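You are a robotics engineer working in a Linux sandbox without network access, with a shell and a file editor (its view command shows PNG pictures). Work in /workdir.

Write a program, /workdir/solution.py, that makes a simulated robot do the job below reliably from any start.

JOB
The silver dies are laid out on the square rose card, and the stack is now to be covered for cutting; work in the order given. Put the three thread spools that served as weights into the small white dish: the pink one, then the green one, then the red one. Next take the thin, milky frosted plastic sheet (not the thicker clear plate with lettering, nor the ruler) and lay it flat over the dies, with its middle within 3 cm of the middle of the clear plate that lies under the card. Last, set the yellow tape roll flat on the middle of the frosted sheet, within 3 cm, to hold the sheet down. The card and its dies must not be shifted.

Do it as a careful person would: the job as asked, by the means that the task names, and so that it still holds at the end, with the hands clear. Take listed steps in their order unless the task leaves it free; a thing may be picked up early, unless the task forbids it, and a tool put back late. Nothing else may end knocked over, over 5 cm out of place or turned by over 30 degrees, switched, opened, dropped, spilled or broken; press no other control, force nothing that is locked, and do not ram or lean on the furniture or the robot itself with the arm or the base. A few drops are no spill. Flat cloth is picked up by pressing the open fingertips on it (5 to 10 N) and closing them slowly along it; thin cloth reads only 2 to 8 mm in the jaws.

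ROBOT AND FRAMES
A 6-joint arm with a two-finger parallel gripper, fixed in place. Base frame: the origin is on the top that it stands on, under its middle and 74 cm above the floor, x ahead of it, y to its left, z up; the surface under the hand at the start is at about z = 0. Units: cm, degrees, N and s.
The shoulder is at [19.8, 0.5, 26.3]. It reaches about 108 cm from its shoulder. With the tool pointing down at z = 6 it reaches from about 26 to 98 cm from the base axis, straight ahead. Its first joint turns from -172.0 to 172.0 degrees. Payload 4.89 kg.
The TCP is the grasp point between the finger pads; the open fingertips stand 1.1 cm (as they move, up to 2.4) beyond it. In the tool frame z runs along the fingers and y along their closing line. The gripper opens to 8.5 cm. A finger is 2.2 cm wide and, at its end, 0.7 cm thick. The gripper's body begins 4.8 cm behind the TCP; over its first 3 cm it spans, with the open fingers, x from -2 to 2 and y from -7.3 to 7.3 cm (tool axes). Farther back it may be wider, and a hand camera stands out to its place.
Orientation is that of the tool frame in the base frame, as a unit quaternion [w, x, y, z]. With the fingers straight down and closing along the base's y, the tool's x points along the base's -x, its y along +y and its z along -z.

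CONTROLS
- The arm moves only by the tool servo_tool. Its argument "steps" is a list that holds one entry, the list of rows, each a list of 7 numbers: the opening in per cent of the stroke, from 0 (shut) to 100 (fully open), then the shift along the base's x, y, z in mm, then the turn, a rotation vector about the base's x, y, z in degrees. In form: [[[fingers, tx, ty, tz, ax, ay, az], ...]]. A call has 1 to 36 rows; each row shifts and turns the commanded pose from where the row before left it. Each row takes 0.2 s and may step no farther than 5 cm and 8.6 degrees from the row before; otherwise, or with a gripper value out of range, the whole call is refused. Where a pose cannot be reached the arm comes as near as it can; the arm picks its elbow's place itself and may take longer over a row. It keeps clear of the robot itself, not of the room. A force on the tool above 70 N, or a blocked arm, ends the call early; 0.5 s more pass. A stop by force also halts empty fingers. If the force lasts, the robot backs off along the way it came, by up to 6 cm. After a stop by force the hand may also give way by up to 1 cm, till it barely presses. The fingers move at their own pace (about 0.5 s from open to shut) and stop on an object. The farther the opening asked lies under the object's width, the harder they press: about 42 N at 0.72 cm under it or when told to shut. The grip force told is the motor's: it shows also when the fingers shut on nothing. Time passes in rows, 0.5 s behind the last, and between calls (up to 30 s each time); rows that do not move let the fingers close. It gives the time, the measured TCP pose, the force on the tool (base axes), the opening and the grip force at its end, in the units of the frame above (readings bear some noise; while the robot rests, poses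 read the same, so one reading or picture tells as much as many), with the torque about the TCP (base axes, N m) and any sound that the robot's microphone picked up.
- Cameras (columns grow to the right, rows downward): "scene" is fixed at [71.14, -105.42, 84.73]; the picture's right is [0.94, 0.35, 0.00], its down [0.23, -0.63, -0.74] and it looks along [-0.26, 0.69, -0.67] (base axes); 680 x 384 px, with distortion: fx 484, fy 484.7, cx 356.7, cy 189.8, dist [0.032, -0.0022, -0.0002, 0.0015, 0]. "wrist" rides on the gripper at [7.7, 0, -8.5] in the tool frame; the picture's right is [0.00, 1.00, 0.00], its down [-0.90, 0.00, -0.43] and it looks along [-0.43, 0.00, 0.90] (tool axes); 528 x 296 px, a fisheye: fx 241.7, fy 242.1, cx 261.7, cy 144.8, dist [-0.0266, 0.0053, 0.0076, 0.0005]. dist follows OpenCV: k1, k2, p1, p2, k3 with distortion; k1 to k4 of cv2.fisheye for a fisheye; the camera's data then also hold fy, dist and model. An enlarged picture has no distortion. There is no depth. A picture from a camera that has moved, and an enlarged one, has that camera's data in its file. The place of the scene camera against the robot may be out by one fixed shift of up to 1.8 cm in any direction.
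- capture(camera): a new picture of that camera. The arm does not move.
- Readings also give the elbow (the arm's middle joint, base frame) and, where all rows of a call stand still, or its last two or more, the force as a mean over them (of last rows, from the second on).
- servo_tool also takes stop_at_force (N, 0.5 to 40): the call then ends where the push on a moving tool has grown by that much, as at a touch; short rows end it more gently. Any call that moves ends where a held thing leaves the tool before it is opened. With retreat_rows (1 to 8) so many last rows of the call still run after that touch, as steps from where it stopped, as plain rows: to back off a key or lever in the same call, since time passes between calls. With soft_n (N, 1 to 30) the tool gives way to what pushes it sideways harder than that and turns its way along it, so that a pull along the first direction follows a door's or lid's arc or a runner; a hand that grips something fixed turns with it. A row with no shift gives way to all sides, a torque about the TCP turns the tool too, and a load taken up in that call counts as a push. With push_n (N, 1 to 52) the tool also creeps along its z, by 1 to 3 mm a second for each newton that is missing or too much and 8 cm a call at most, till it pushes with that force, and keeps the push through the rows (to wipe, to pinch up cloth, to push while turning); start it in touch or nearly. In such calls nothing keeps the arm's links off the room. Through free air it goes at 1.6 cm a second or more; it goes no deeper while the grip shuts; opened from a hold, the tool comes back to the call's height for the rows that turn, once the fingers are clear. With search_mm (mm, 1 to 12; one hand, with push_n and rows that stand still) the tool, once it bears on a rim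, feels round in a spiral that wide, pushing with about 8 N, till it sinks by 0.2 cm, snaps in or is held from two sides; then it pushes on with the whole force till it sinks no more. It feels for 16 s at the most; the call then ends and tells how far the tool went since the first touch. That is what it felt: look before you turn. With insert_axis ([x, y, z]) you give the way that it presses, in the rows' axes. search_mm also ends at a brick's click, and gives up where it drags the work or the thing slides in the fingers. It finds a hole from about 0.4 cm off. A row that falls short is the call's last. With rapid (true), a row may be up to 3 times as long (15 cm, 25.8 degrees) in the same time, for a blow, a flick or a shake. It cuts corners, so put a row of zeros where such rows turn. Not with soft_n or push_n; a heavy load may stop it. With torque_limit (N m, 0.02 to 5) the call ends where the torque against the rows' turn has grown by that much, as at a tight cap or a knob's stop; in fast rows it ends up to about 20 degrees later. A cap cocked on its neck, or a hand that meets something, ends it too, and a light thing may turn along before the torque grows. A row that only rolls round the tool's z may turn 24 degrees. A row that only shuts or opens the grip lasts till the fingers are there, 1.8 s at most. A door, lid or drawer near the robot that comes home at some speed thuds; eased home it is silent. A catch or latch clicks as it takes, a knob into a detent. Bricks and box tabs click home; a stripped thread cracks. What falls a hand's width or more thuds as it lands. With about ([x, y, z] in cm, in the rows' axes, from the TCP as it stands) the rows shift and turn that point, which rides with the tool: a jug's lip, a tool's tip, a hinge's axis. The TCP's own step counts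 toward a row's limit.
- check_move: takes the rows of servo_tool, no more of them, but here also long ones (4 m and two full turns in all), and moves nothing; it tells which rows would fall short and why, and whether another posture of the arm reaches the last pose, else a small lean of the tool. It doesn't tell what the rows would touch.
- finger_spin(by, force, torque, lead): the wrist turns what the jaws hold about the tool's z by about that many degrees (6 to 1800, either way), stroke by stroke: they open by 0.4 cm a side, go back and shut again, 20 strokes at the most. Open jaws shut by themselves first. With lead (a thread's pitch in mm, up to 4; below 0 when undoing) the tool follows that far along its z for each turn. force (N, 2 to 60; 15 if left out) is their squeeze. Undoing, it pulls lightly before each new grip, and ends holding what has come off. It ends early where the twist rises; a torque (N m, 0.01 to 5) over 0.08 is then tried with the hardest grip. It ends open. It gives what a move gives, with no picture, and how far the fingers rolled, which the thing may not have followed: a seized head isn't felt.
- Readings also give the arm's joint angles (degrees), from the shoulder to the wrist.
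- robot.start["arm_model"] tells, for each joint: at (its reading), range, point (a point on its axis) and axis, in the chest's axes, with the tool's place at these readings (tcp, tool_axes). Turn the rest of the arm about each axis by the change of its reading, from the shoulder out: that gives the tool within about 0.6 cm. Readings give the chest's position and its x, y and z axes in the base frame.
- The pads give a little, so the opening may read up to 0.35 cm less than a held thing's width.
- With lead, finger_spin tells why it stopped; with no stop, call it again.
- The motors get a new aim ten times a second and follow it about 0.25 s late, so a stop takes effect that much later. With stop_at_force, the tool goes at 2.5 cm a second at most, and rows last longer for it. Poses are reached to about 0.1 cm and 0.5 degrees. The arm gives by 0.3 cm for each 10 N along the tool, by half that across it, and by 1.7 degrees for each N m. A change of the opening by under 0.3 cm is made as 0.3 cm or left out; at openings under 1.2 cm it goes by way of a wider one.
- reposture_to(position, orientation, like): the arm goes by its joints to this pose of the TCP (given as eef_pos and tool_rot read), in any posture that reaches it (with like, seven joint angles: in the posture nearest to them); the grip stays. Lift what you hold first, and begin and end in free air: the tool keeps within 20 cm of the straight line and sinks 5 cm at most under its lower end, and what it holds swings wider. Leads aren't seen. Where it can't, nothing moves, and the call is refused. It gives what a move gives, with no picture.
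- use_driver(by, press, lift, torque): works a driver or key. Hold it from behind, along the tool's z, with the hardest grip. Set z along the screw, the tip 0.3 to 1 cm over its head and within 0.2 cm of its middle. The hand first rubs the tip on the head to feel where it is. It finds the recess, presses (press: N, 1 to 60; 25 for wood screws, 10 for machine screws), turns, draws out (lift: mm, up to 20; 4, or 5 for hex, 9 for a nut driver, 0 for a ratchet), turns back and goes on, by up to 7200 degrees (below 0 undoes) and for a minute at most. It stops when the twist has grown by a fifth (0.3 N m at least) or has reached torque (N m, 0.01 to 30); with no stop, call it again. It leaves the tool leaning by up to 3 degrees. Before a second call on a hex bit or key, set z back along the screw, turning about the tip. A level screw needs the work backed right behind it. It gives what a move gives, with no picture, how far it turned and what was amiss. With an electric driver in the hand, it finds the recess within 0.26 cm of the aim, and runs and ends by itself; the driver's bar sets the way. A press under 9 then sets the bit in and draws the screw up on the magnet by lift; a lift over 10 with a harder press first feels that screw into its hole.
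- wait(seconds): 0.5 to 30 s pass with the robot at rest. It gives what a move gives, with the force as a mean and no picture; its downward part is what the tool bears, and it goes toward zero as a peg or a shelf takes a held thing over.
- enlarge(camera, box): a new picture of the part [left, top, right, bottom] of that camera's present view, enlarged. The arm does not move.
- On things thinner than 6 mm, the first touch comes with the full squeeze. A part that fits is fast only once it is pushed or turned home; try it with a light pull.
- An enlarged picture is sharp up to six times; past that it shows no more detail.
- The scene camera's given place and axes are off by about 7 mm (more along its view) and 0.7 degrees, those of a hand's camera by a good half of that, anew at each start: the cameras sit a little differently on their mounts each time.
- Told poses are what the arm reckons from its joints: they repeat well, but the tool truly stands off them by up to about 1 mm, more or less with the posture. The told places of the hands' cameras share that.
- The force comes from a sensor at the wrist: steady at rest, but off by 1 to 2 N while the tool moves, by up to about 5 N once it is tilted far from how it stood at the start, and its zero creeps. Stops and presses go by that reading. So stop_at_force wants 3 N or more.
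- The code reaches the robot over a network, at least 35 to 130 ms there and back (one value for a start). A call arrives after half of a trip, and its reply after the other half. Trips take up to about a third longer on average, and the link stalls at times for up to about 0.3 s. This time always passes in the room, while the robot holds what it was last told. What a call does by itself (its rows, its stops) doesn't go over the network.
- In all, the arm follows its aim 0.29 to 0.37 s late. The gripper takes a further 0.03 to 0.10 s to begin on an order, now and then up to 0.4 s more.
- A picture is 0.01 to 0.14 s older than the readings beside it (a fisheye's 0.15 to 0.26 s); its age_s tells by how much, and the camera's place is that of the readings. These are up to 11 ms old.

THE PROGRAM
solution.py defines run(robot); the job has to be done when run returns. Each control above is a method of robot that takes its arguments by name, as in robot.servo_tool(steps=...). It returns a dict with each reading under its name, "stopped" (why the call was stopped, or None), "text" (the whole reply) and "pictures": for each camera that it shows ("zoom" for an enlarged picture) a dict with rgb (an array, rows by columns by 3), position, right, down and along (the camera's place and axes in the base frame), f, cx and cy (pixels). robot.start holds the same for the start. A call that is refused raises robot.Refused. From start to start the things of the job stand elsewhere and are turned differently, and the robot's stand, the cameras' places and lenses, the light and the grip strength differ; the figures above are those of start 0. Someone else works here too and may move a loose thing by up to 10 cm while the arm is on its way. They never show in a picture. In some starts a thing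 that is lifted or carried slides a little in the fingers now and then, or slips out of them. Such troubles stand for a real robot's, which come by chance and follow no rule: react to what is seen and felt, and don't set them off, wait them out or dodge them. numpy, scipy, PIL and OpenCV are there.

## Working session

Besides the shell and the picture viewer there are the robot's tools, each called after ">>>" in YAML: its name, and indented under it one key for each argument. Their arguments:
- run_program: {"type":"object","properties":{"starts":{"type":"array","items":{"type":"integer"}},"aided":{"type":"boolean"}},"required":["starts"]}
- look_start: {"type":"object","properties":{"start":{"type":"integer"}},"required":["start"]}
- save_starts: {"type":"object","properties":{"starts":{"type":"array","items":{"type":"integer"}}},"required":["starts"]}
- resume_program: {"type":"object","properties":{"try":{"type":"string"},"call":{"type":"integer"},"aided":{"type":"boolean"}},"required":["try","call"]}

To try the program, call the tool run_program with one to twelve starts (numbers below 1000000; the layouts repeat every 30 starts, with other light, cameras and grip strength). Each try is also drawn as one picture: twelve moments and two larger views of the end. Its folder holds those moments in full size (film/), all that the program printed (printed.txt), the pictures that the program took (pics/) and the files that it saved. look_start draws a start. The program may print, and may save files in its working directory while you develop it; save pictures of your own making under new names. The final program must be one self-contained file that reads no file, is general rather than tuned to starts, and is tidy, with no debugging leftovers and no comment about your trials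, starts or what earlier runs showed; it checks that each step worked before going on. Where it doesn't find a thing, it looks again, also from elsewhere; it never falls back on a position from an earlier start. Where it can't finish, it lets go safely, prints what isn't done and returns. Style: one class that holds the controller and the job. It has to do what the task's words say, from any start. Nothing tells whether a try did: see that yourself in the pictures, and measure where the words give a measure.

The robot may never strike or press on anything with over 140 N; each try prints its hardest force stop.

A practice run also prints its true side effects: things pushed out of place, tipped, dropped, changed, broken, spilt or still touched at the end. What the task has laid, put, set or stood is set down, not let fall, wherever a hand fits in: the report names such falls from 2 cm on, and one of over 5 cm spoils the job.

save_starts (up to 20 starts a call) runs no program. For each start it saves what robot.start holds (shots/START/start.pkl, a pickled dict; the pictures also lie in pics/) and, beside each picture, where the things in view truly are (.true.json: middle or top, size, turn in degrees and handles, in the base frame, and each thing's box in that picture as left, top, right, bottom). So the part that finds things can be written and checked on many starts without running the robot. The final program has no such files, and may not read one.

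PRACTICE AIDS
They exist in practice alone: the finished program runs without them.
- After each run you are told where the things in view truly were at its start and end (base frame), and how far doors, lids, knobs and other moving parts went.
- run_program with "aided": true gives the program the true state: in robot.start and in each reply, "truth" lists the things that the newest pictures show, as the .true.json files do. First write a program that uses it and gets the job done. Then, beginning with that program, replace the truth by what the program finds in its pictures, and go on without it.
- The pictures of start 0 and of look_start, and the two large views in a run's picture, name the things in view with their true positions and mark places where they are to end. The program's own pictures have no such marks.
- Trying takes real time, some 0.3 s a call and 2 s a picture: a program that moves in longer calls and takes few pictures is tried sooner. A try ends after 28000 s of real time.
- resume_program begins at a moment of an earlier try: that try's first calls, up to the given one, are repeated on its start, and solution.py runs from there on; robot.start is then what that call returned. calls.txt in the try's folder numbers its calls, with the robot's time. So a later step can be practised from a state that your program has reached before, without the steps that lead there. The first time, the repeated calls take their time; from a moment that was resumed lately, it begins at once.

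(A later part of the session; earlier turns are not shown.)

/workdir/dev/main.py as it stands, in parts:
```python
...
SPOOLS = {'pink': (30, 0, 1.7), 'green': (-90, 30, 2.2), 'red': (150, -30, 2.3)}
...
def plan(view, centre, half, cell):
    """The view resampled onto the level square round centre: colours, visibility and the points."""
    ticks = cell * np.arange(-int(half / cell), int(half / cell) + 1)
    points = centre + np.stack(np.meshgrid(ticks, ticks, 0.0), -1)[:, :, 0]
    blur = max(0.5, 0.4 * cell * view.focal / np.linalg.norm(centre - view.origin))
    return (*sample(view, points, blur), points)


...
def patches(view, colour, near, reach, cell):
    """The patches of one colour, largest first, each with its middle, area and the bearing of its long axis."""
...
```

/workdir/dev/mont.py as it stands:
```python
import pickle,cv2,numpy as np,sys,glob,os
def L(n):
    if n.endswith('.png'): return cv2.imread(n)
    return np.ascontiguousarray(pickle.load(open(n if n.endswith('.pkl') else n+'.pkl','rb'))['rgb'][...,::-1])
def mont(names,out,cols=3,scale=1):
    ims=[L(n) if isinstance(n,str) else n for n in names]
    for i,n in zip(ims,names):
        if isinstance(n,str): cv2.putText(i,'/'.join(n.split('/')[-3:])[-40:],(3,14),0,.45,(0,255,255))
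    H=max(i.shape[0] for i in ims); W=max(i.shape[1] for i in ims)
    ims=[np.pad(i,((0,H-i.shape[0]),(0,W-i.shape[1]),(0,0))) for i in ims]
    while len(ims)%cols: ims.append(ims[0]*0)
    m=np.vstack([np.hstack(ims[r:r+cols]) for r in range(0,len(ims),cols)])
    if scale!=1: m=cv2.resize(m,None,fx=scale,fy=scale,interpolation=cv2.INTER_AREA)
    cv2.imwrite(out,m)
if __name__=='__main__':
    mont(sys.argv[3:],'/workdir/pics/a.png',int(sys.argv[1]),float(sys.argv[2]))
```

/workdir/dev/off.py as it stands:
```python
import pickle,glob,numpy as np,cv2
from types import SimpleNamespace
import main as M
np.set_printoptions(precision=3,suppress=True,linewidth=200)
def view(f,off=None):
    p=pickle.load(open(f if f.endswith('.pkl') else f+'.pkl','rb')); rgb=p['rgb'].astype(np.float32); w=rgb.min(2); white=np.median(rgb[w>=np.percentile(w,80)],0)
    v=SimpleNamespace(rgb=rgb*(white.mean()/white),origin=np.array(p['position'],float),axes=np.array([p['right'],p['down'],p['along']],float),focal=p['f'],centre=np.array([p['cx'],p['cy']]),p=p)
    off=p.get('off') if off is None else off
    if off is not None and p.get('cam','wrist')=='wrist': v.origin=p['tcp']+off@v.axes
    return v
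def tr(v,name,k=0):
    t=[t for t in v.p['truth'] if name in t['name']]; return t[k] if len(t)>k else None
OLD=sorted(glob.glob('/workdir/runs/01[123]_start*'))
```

>>> run_program:
  starts: [30,35,36,40]
  aided: true

```text
start 30: the program ran to its end; ended at 173 s after 108 calls; force stops 0; side effects: frosted shim tipped; frosted shim is still touched; picture: runs/021_start30/film.png
truly, at the start (base frame, cm): thread spool middle [62.7, -48.3, 2.8], turned 0.0 degrees; small white dish middle [66.6, -3.5, 1.8], turned -75.0 degrees; thread spool middle [69.1, -50.7, 2.8], turned 0.0 degrees; thread spool middle [66.3, -41.0, 2.8], turned 0.0 degrees; frosted plastic shim middle [22.6, -61.0, 0.0], turned 38.0 degrees; stack of plate, topper and dies top [64.9, -48.2, 0.7], turned -1.0 degrees; washi tape roll middle [88.3, -35.8, 0.8], turned 122.0 degrees; clear grid ruler middle [27.6, -36.5, 0.1], turned 113.0 degrees; blue ball stylus middle [50.8, -20.6, 0.5], turned 3.0 degrees; double rose die middle [60.7, -42.2, 0.6], turned -2.0 degrees; brown non-stick liner middle [61.6, -47.6, 0.0], turned 0.0 degrees; pink silicone mat middle [63.7, -44.2, 0.1], turned 0.0 degrees; rose spray die middle [62.9, -48.0, 0.6], turned -2.0 degrees
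truly, at the end (base frame, cm): thread spool middle [68.1, -2.6, 2.9], turned 44.0 degrees; small white dish middle [66.6, -3.5, 1.8], turned -75.0 degrees; thread spool middle [66.6, -5.0, 2.9], turned 71.0 degrees; thread spool middle [65.4, -2.4, 2.9], turned -8.0 degrees; frosted plastic shim middle [25.6, -52.4, 9.5], turned 33.0 degrees; stack of plate, topper and dies top [64.9, -48.2, 0.7], turned -1.0 degrees; washi tape roll middle [88.3, -35.8, 0.8], turned 122.0 degrees; clear grid ruler middle [27.6, -36.5, 0.1], turned 113.0 degrees; smooth top plate middle [-5.5, -58.5, 0.2], turned 89.0 degrees; brown non-stick liner middle [61.6, -47.6, 0.0], turned 0.0 degrees; rose spray die middle [62.9, -48.1, 0.6], turned -2.0 degrees; low-tack tape piece middle [59.1, -40.5, 0.6], turned 0.0 degrees
Not done: laying the sheet on the dies, setting the tape roll on the sheet, the last check (it found no way there; nothing moved).

start 35: the program ran to its end; ended at 208 s after 137 calls; force stops 0; side effects: thread spool was dropped, not set down; thread spool was let fall 5 cm into its place; picture: runs/021_start35/film.png
truly, at the start (base frame, cm): thread spool middle [62.7, -48.3, 2.8], turned 0.0 degrees; small white dish middle [64.0, -5.5, 1.8], turned 114.0 degrees; thread spool middle [69.1, -50.7, 2.8], turned 0.0 degrees; thread spool middle [66.3, -41.0, 2.8], turned 0.0 degrees; frosted plastic shim middle [22.6, -61.0, 0.0], turned 38.0 degrees; stack of plate, topper and dies top [64.9, -48.2, 0.7], turned -1.0 degrees; washi tape roll middle [93.5, -41.4, 0.8], turned 31.0 degrees; clear grid ruler middle [27.6, -36.5, 0.1], turned 113.0 degrees; blue ball stylus middle [50.8, -20.6, 0.5], turned 3.0 degrees; double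 rose die middle [60.7, -42.2, 0.6], turned -2.0 degrees; brown non-stick liner middle [61.6, -47.6, 0.0], turned 0.0 degrees; pink silicone mat middle [63.7, -44.2, 0.1], turned 0.0 degrees; rose spray die middle [62.9, -48.0, 0.6], turned -2.0 degrees; single rose die middle [66.4, -41.0, 0.6], turned -2.0 degrees; pink rose topper card middle [64.9, -46.1, 0.6], turned -2.0 degrees; scored cutting plate middle [64.9, -48.2, 0.4], turned -1.0 degrees
truly, at the end (base frame, cm): thread spool middle [65.5, -4.8, 2.9], turned 39.0 degrees; small white dish middle [64.0, -5.5, 1.8], turned 114.0 degrees; thread spool middle [65.0, -26.7, 2.2], turned -60.0 degrees; thread spool middle [66.3, -41.0, 2.8], turned 0.0 degrees; frosted plastic shim middle [22.6, -61.0, 0.0], turned 38.0 degrees; stack of plate, topper and dies top [64.9, -48.2, 0.7], turned -1.0 degrees; washi tape roll middle [93.5, -41.4, 0.8], turned 31.0 degrees
Not done: putting the spools into the dish, laying the sheet on the dies, setting the tape roll on the sheet, the last check (the green spool is not to be found).

start 36: the program ran to its end; ended at 200 s after 145 calls; force stops 0; side effects: thread spool was dropped, not set down; thread spool was let fall 5 cm into its place; picture: runs/021_start36/film.png
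truly, at the start (base frame, cm): thread spool middle [62.7, -48.3, 2.8], turned 0.0 degrees; small white dish middle [75.2, -17.4, 1.8], turned 87.0 degrees; thread spool middle [69.1, -50.7, 2.8], turned 0.0 degrees; thread spool middle [66.3, -41.0, 2.8], turned 0.0 degrees; frosted plastic shim middle [22.6, -61.0, 0.0], turned 38.0 degrees; stack of plate, topper and dies top [64.9, -48.2, 0.7], turned -1.0 degrees; washi tape roll middle [93.0, -34.7, 0.8], turned 11.0 degrees; clear grid ruler middle [27.6, -36.5, 0.1], turned 113.0 degrees; blue ball stylus middle [50.8, -20.6, 0.5], turned 3.0 degrees; double rose die middle [60.7, -42.2, 0.6], turned -2.0 degrees; brown non-stick liner middle [61.6, -47.6, 0.0], turned 0.0 degrees; pink silicone mat middle [63.7, -44.2, 0.1], turned 0.0 degrees; rose spray die middle [62.9, -48.0, 0.6], turned -2.0 degrees
truly, at the end (base frame, cm): thread spool middle [76.8, -17.0, 2.9], turned 27.0 degrees; small white dish middle [75.2, -17.4, 1.8], turned 87.0 degrees; thread spool middle [74.8, -19.0, 2.9], turned 55.0 degrees; thread spool middle [65.9, -37.1, 1.8], turned 136.0 degrees; frosted plastic shim middle [22.6, -61.0, 0.0], turned 38.0 degrees; stack of plate, topper and dies top [64.9, -48.2, 0.7], turned -1.0 degrees; washi tape roll middle [93.0, -34.7, 0.8], turned 11.0 degrees; smooth top plate middle [-5.5, -58.5, 0.2], turned 89.0 degrees
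Not done: putting the spools into the dish, laying the sheet on the dies, setting the tape roll on the sheet, the last check (the red spool is not to be found).

start 40: the program ran to its end; ended at 232 s after 139 calls; force stops 0; side effects: die twin rose was pushed out of place; die spray was pushed out of place; die rose pair was pushed out of place; craft sheet was pushed out of place; die rose was pushed out of place; die bud was pushed out of place; picture: runs/021_start40/film.png
truly, at the start (base frame, cm): thread spool middle [62.7, -48.3, 2.8], turned 0.0 degrees; small white dish middle [84.6, -8.9, 1.8], turned 67.0 degrees; thread spool middle [69.1, -50.7, 2.8], turned 0.0 degrees; thread spool middle [66.3, -41.0, 2.8], turned 0.0 degrees; frosted plastic shim middle [22.6, -61.0, 0.0], turned 38.0 degrees; stack of plate, topper and dies top [64.9, -48.2, 0.7], turned -1.0 degrees; washi tape roll middle [90.9, -51.5, 0.8], turned -39.0 degrees; clear grid ruler middle [27.6, -36.5, 0.1], turned 113.0 degrees; blue ball stylus middle [50.8, -20.6, 0.5], turned 3.0 degrees; double rose die middle [60.7, -42.2, 0.6], turned -2.0 degrees
truly, at the end (base frame, cm): thread spool middle [86.2, -8.2, 2.9], turned 69.0 degrees; small white dish middle [84.6, -8.9, 1.8], turned 67.0 degrees; thread spool middle [84.7, -10.6, 2.9], turned 62.0 degrees; thread spool middle [83.4, -8.0, 2.9], turned -1.0 degrees; frosted plastic shim middle [51.6, -52.1, 15.2], turned 5.0 degrees; stack of plate, topper and dies top [66.3, -49.1, 8.7], turned 9.0 degrees; washi tape roll middle [90.9, -51.5, 0.8], turned -39.0 degrees; brown non-stick liner middle [62.8, -49.1, 9.6], turned 10.0 degrees; scored cutting plate middle [66.2, -49.2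, 8.5], turned 9.0 degrees; pink silicone mat middle [64.2, -45.6, 8.7], turned 10.0 degrees; pink rose topper card middle [71.1, -46.8, 6.1], turned 20.0 degrees; clear grid ruler middle [26.7, -36.9, 0.1], turned 110.0 degrees; rose and bud die middle [76.3, -49.8, 3.8], turned 46.0 degrees
Not done: laying the sheet on the dies, setting the tape roll on the sheet, the last check (it found no way there; nothing moved).
```

```bash
cd /workdir/runs && sed -n '/sheet/,$p' 021_start40/log.txt | sed -n '/INJ/,$p' | grep -e 'drag' -e take_sheet -e lay_sheet -e 'MOVED frost' -e 'MOVED brown' -e let_go| cut -c1-140 | head -40; grep -A4 INJ 021_start35/log.txt | grep SPOOLS | head -1; sed -n '/INJ/,$p' 021_start35/log.txt | grep -B2 'see green' | grep -v -e '--' | head -12 | cut -c1-150;  sed -n '/INJ/,$p' 021_start36/log.txt | grep -B2 'see red' | grep -v -e '--' | head -15 | cut -c1-150; grep -c right_spool 021_start*/log.txt
```

```text
108 _run_code/cover_dies/lay_sheet/swing 178.0 p [58.0, -56.77, 12.39] F [2.5, 3.1, -3.8] gap 0.0 
      MOVED frosted plastic shim ([48.2, -48.5, 0.3], -4.0, 1)
109 cover_dies/lay_sheet/move 179.4 p [55.44, -56.7, 18.91] F [2.3, 3.1, -4.2] gap 0.0 
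113 cover_dies/drag_sheet/set_gap 188.7 p [42.7, -52.98, 26.97] F [0.6, 0.5, -0.2] gap 7.0 
114 _run_code/cover_dies/drag_sheet/swing 190.4 p [43.83, -48.72, 11.96] F [0.2, -0.7, -0.1] gap 7.0 
115 cover_dies/drag_sheet/move 191.7 p [43.74, -48.72, 4.02] F [0.7, -0.1, -0.2] gap 7.0 
116 cover_dies/drag_sheet/move 194.3 p [43.72, -48.75, 1.78] F [0.7, 0.4, 1.3] gap 7.0 STOP stopped in row 11: the force on the tool changed
117 cover_dies/drag_sheet/move 199.0 p [41.77, -64.09, 1.6] F [0.6, 2.9, 7.6] gap 7.1 
      MOVED frosted plastic shim ([45.9, -62.4, 0.3], 7.0, 1)
      MOVED brown non-stick liner ([58.8, -58.8, 0.0], 11.0, 0)
122 cover_dies/take_sheet/set_gap 208.0 p [45.24, -62.13, 27.03] F [0.1, 0.8, -1.1] gap 3.8 
123 _run_code/cover_dies/take_sheet/swing 210.8 p [35.91, -72.37, 14.02] F [4.6, -0.5, -6.1] gap 3.8 
124 cover_dies/take_sheet/move 217.1 p [35.92, -72.31, 0.02] F [3.8, -0.1, -5.0] gap 3.8 
      MOVED frosted plastic shim ([46.0, -62.5, 0.3], 7.0, 1)
      MOVED brown non-stick liner ([58.9, -58.8, 0.0], 11.0, 0)
125 cover_dies/take_sheet/move 219.3 p [39.96, -72.39, 0.15] F [3.2, -0.5, -5.3] gap 3.8 
126 cover_dies/take_sheet/set_gap 220.8 p [39.96, -72.38, 0.12] F [3.2, -1.1, -5.1] gap 0.17 
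      MOVED frosted plastic shim ([46.0, -62.4, 0.4], 7.0, 1)
      MOVED brown non-stick liner ([58.9, -58.8, 0.1], 11.0, 0)
127 cover_dies/take_sheet/move 222.9 p [40.01, -72.86, 4.04] F [3.7, -0.1, -10.3] gap 0.23 
      MOVED frosted plastic shim ([46.1, -63.0, 3.8], 7.0, 2)
      MOVED brown non-stick liner ([59.0, -59.5, 2.8], 11.0, 3)
128 cover_dies/take_sheet/move 226.0 p [42.76, -62.89, 10.0] F [4.4, -0.8, -10.5] gap 0.23 
      MOVED frosted plastic shim ([48.8, -52.9, 9.9], 7.0, 2)
      MOVED brown non-stick liner ([61.7, -49.3, 9.0], 11.0, 3)
129 let_go/move 228.8 p [42.8, -62.95, 6.07] F [4.1, -0.9, -10.1] gap 0.23 STOP stopped in row 11: the force on the tool changed by as much 
      MOVED frosted plastic shim ([48.9, -53.0, 6.0], 7.0, 2)
      MOVED brown non-stick liner ([61.7, -49.4, 5.0], 11.0, 3)
130 let_go/set_gap 230.2 p [42.77, -62.76, 6.31] F [6.8, -1.6, 1.1] gap 2.15 
      MOVED frosted plastic shim ([49.0, -52.8, 4.8], 6.0, 6)
      MOVED brown non-stick liner ([61.7, -49.3, 2.9], 11.0, 7)
131 let_go/rise/move 232.4 p [42.66, -62.72, 19.79] F [4.4, -0.3, -7.7] gap 2.21 
      MOVED frosted plastic shim ([51.6, -52.1, 15.2], 5.0, 25)
      MOVED brown non-stick liner ([62.8, -49.1, 9.6], 10.0, 25)
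      SPOOLS [([65.5, -4.8, 2.9], 0), ([67.2, -24.8, 1.4], 90), ([66.3, -41.0, 2.8], 0)]
      find 1.4 [65.55 -5.06]0:0.92 [66.51 -4.6 ]0:0.15 [66.59 -5.19]0:0.15 [62.99 -4.77]0:0.15
      find 2.1 [ 50.1  -18.27]52:0.13
   see green []
      find 1.4 [ 48.12 -30.79]0:0.24 [ 62.65 -24.25]0:0.23 [ 65.52 -24.25]0:0.21 [ 62.84 -24.15]0:0.15
      find 2.1 [ 50.45 -20.79]134:0.04
   see green []
      find 2.1 [ 50.9  -20.55]48:0.05
      find 2.1 [ 67.9  -25.03]176:0.48
   see green [(array([ 67.9 , -25.03,   1.4 ]), 176.5, 0.48)]
      find 1.4 [ 66.57 -41.76]0:0.72 [ 64.86 -26.92]0:0.47 [ 67.17 -37.79]0:0.24 [ 64.68 -38.7 ]0:0.22
      find 2.1 [ 51.23 -22.2 ]54:0.05
   see green []
65 clear_spools/take_spool/locate/look/picture PIC wrist
      find 1.4 [ 74.71 -19.03]0:0.87 [ 76.72 -17.01]0:0.86 [ 74.14 -18.1 ]0:0.13 [ 72.4  -18.62]0:0.10
   see red []
      find 1.4 [ 67.34 -38.51]0:0.24 [ 67.67 -43.93]0:0.21 [ 58.03 -38.62]0:0.16 [ 64.89 -36.61]0:0.11
      find 2.1 [ 65.74 -37.14]73:0.32
   see red []
70 clear_spools/take_spool/locate/look/picture PIC wrist
      find 1.4 [ 76.81 -17.01]0:0.85 [ 74.78 -19.04]0:0.85 [ 74.32 -18.11]0:0.16 [ 77.72 -16.56]0:0.15
   see red []
      find 1.4 [ 77.16 -16.98]0:0.87 [ 75.09 -19.05]0:0.84 [ 68.27 -37.72]0:0.23 [ 78.09 -16.49]0:0.15
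      find 2.1 [ 65.63 -37.84]73:0.28
   see red []
74 clear_spools/take_spool/locate/look/picture PIC wrist
      find 1.4 [ 77.17 -17.06]0:0.88 [ 75.1  -19.12]0:0.85 [ 74.69 -20.08]0:0.15 [ 75.25 -20.16]0:0.14
   see red []
021_start30/log.txt:0
021_start35/log.txt:10
021_start36/log.txt:0
021_start40/log.txt:0
```

```bash
cd /workdir/runs && sed -n '/right_spool/,$p' 021_start35/log.txt | cut -c1-150 | sed -n '1,22p'; grep -A4 INJ 021_start36/log.txt | grep SPOOLS | head -1; n=$(grep -B3 "see green \[(array(\[ 67.9" 021_start35/log.txt | grep PIC | head -1 | cut -d' ' -f1); m=$(sed -n '/right_spool/,$p' 021_start35/log.txt | grep PIC | head -1 | cut -d' ' -f1); k=$(sed -n '/INJ/,$p' 021_start36/log.txt | grep -B2 '65.74 -37.14' | grep PIC | cut -d' ' -f1); echo $n $m $k; cd ../dev;  python3 mont.py 3 0.8 ../runs/021_start35/p0$n ../runs/021_start35/p0$m ../runs/021_start36/p0$k
```

```text
51 clear_spools/take_spool/right_spool/set_gap 77.9 p [58.86, -21.79, 27.02] F [-1.4, -0.5, -0.6] gap 5.52 
52 clear_spools/take_spool/right_spool/swing 79.8 p [67.94, -25.06, 13.4] F [-0.2, -0.7, -0.2] gap 5.52 
53 clear_spools/take_spool/right_spool/move 81.0 p [67.18, -24.9, 8.85] F [-0.3, -0.5, -0.6] gap 5.52 
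54 clear_spools/take_spool/right_spool/move 84.1 p [67.24, -25.03, 2.84] F [0.3, -0.5, -0.3] gap 5.52 
55 clear_spools/take_spool/right_spool/set_gap 85.7 p [67.24, -25.03, 2.85] F [0.3, -0.6, -0.3] gap 2.76 
      SPOOLS [([65.5, -4.8, 2.9], 0), ([67.2, -24.9, 1.4], 90), ([66.3, -41.0, 2.8], 0)]
56 clear_spools/take_spool/right_spool/rise/move 87.6 p [67.24, -25.0, 14.04] F [-0.4, 0.1, -1.0] gap 2.76 
      SPOOLS [([65.5, -4.8, 2.9], 0), ([67.1, -24.9, 12.6], 91), ([66.3, -41.0, 2.8], 0)]
57 clear_spools/take_spool/right_spool/swing 92.9 p [64.47, -27.14, 16.13] F [0.5, -0.9, 0.2] gap 2.76 
      SPOOLS [([65.5, -4.8, 2.9], 0), ([65.9, -27.6, 16.3], 178), ([66.3, -41.0, 2.8], 0)]
58 clear_spools/take_spool/right_spool/move 99.1 p [63.1, -26.74, 6.7] F [-0.3, -0.8, -0.2] gap 2.76 STOP stopped in row 12: the arm was blocked (fore
      SPOOLS [([65.5, -4.8, 2.9], 0), ([64.5, -27.2, 6.8], 178), ([66.3, -41.0, 2.8], 0)]
59 clear_spools/take_spool/right_spool/move 104.0 p [63.11, -26.77, 6.69] F [0.0, -1.4, 0.7] gap 2.76 STOP stopped in row 18: the arm was blocked (for
60 clear_spools/take_spool/right_spool/set_gap 105.5 p [63.11, -26.76, 6.67] F [0.2, -1.5, 0.8] gap 5.04 
      SPOOLS [([65.5, -4.8, 2.9], 0), ([65.0, -26.7, 2.2], 180), ([66.3, -41.0, 2.8], 0)]
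61 take_spool/locate/look/rise/move 107.3 p [63.12, -26.8, 16.01] F [0.2, -0.8, 0.2] gap 5.04 
62 clear_spools/take_spool/locate/look/set_gap 108.8 p [63.13, -26.8, 16.02] F [0.5, -0.6, 0.3] gap 8.52 
63 clear_spools/take_spool/locate/look/swing 113.3 p [57.15, -23.72, 27.0] F [0.2, -0.6, -0.3] gap 8.52 
64 clear_spools/take_spool/locate/look/picture PIC wrist
      find 1.4 [ 66.57 -41.76]0:0.72 [ 64.86 -26.92]0:0.47 [ 67.17 -37.79]0:0.24 [ 64.68 -38.7 ]0:0.22
      find 2.1 [ 51.23 -22.2 ]54:0.05
   see green []
      SPOOLS [([76.8, -17.0, 2.9], 0), ([74.8, -19.0, 2.9], 0), ([65.9, -37.1, 1.8], 85)]
64 68Traceback (most recent call last):
  File "/workdir/dev/mont.py", line 16, in <module>
    mont(sys.argv[3:],'/workdir/pics/a.png',int(sys.argv[1]),float(sys.argv[2]))
    ~~~~^^^^^^^^^^^^^^^^^^^^^^^^^^^^^^^^^^^^^^^^^^^^^^^^^^^^^^^^^^^^^^^^^^^^^^^^
  File "/workdir/dev/mont.py", line 6, in mont
    ims=[L(n) if isinstance(n,str) else n for n in names]
         ~^^^
  File "/workdir/dev/mont.py", line 4, in L
    return np.ascontiguousarray(pickle.load(open(n if n.endswith('.pkl') else n+'.pkl','rb'))['rgb'][...,::-1])
                                            ~~~~^^^^^^^^^^^^^^^^^^^^^^^^^^^^^^^^^^^^^^^^^^^^
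FileNotFoundError: [Errno 2] No such file or directory: '../runs/021_start35/p0.pkl'
```

View /workdir/pics/a.png

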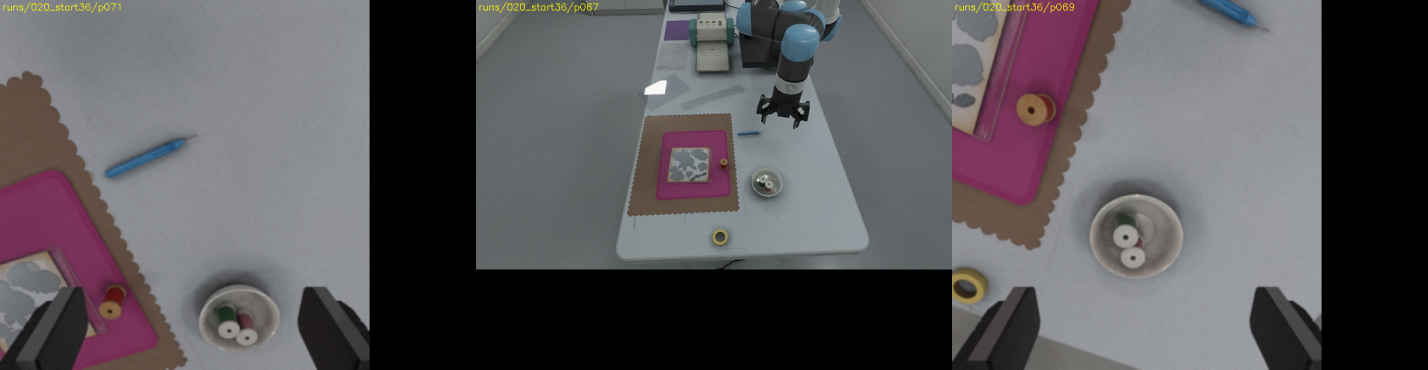

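```bash
cd /workdir/dev; grep -h blocked ../runs/021_start35/calls.txt | head -2; python3 - <<'E'
from off import *
from main import *
import mont
ims=[]
for f,c in (('021_start35/p050',[67.2,-24.8,1.4]),('021_start35/p064',[65,-26.7,4.3]),('021_start36/p068',[65.9,-37.1,1.8]),('021_start36/p072',[65.9,-37.1,1.8])):
    try: v=view('/workdir/runs/'+f)
    except Exception as e: print(e); continue
    im,ins,pts=plan(v,np.array(c),4,0.03); ims.append(np.clip(im[...,::-1]*1.3,0,255).astype(np.uint8))
    for k in SPOOLS: print(f,k,[(p.at,round(p.area,1),round(p.yaw)) for p in patches(v,k,np.array(c),4,0.08)][:2])
mont.mont(ims,'/workdir/pics/a.png',4)
E
```

```text
021_start35/p050 pink []
021_start35/p050 green [(array([ 67.662, -25.067,   1.4  ]), 7.3, 171)]
021_start35/p050 red []
021_start35/p064 pink []
021_start35/p064 green [(array([ 63.122, -26.02 ,   4.3  ]), 1.7, 62)]
021_start35/p064 red []
021_start36/p068 pink [(array([ 63.021, -37.531,   1.8  ]), 2.5, 176), (array([ 62.989, -36.561,   1.8  ]), 0.9, 178)]
021_start36/p068 green []
021_start36/p068 red [(array([ 65.836, -37.196,   1.8  ]), 8.8, 85)]
021_start36/p072 pink [(array([ 63.106, -37.262,   1.8  ]), 2.7, 176), (array([ 68.811, -36.422,   1.8  ]), 1.1, 180)]
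021_start36/p072 green []
021_start36/p072 red [(array([ 65.779, -37.542,   1.8  ]), 8.5, 84)]
```

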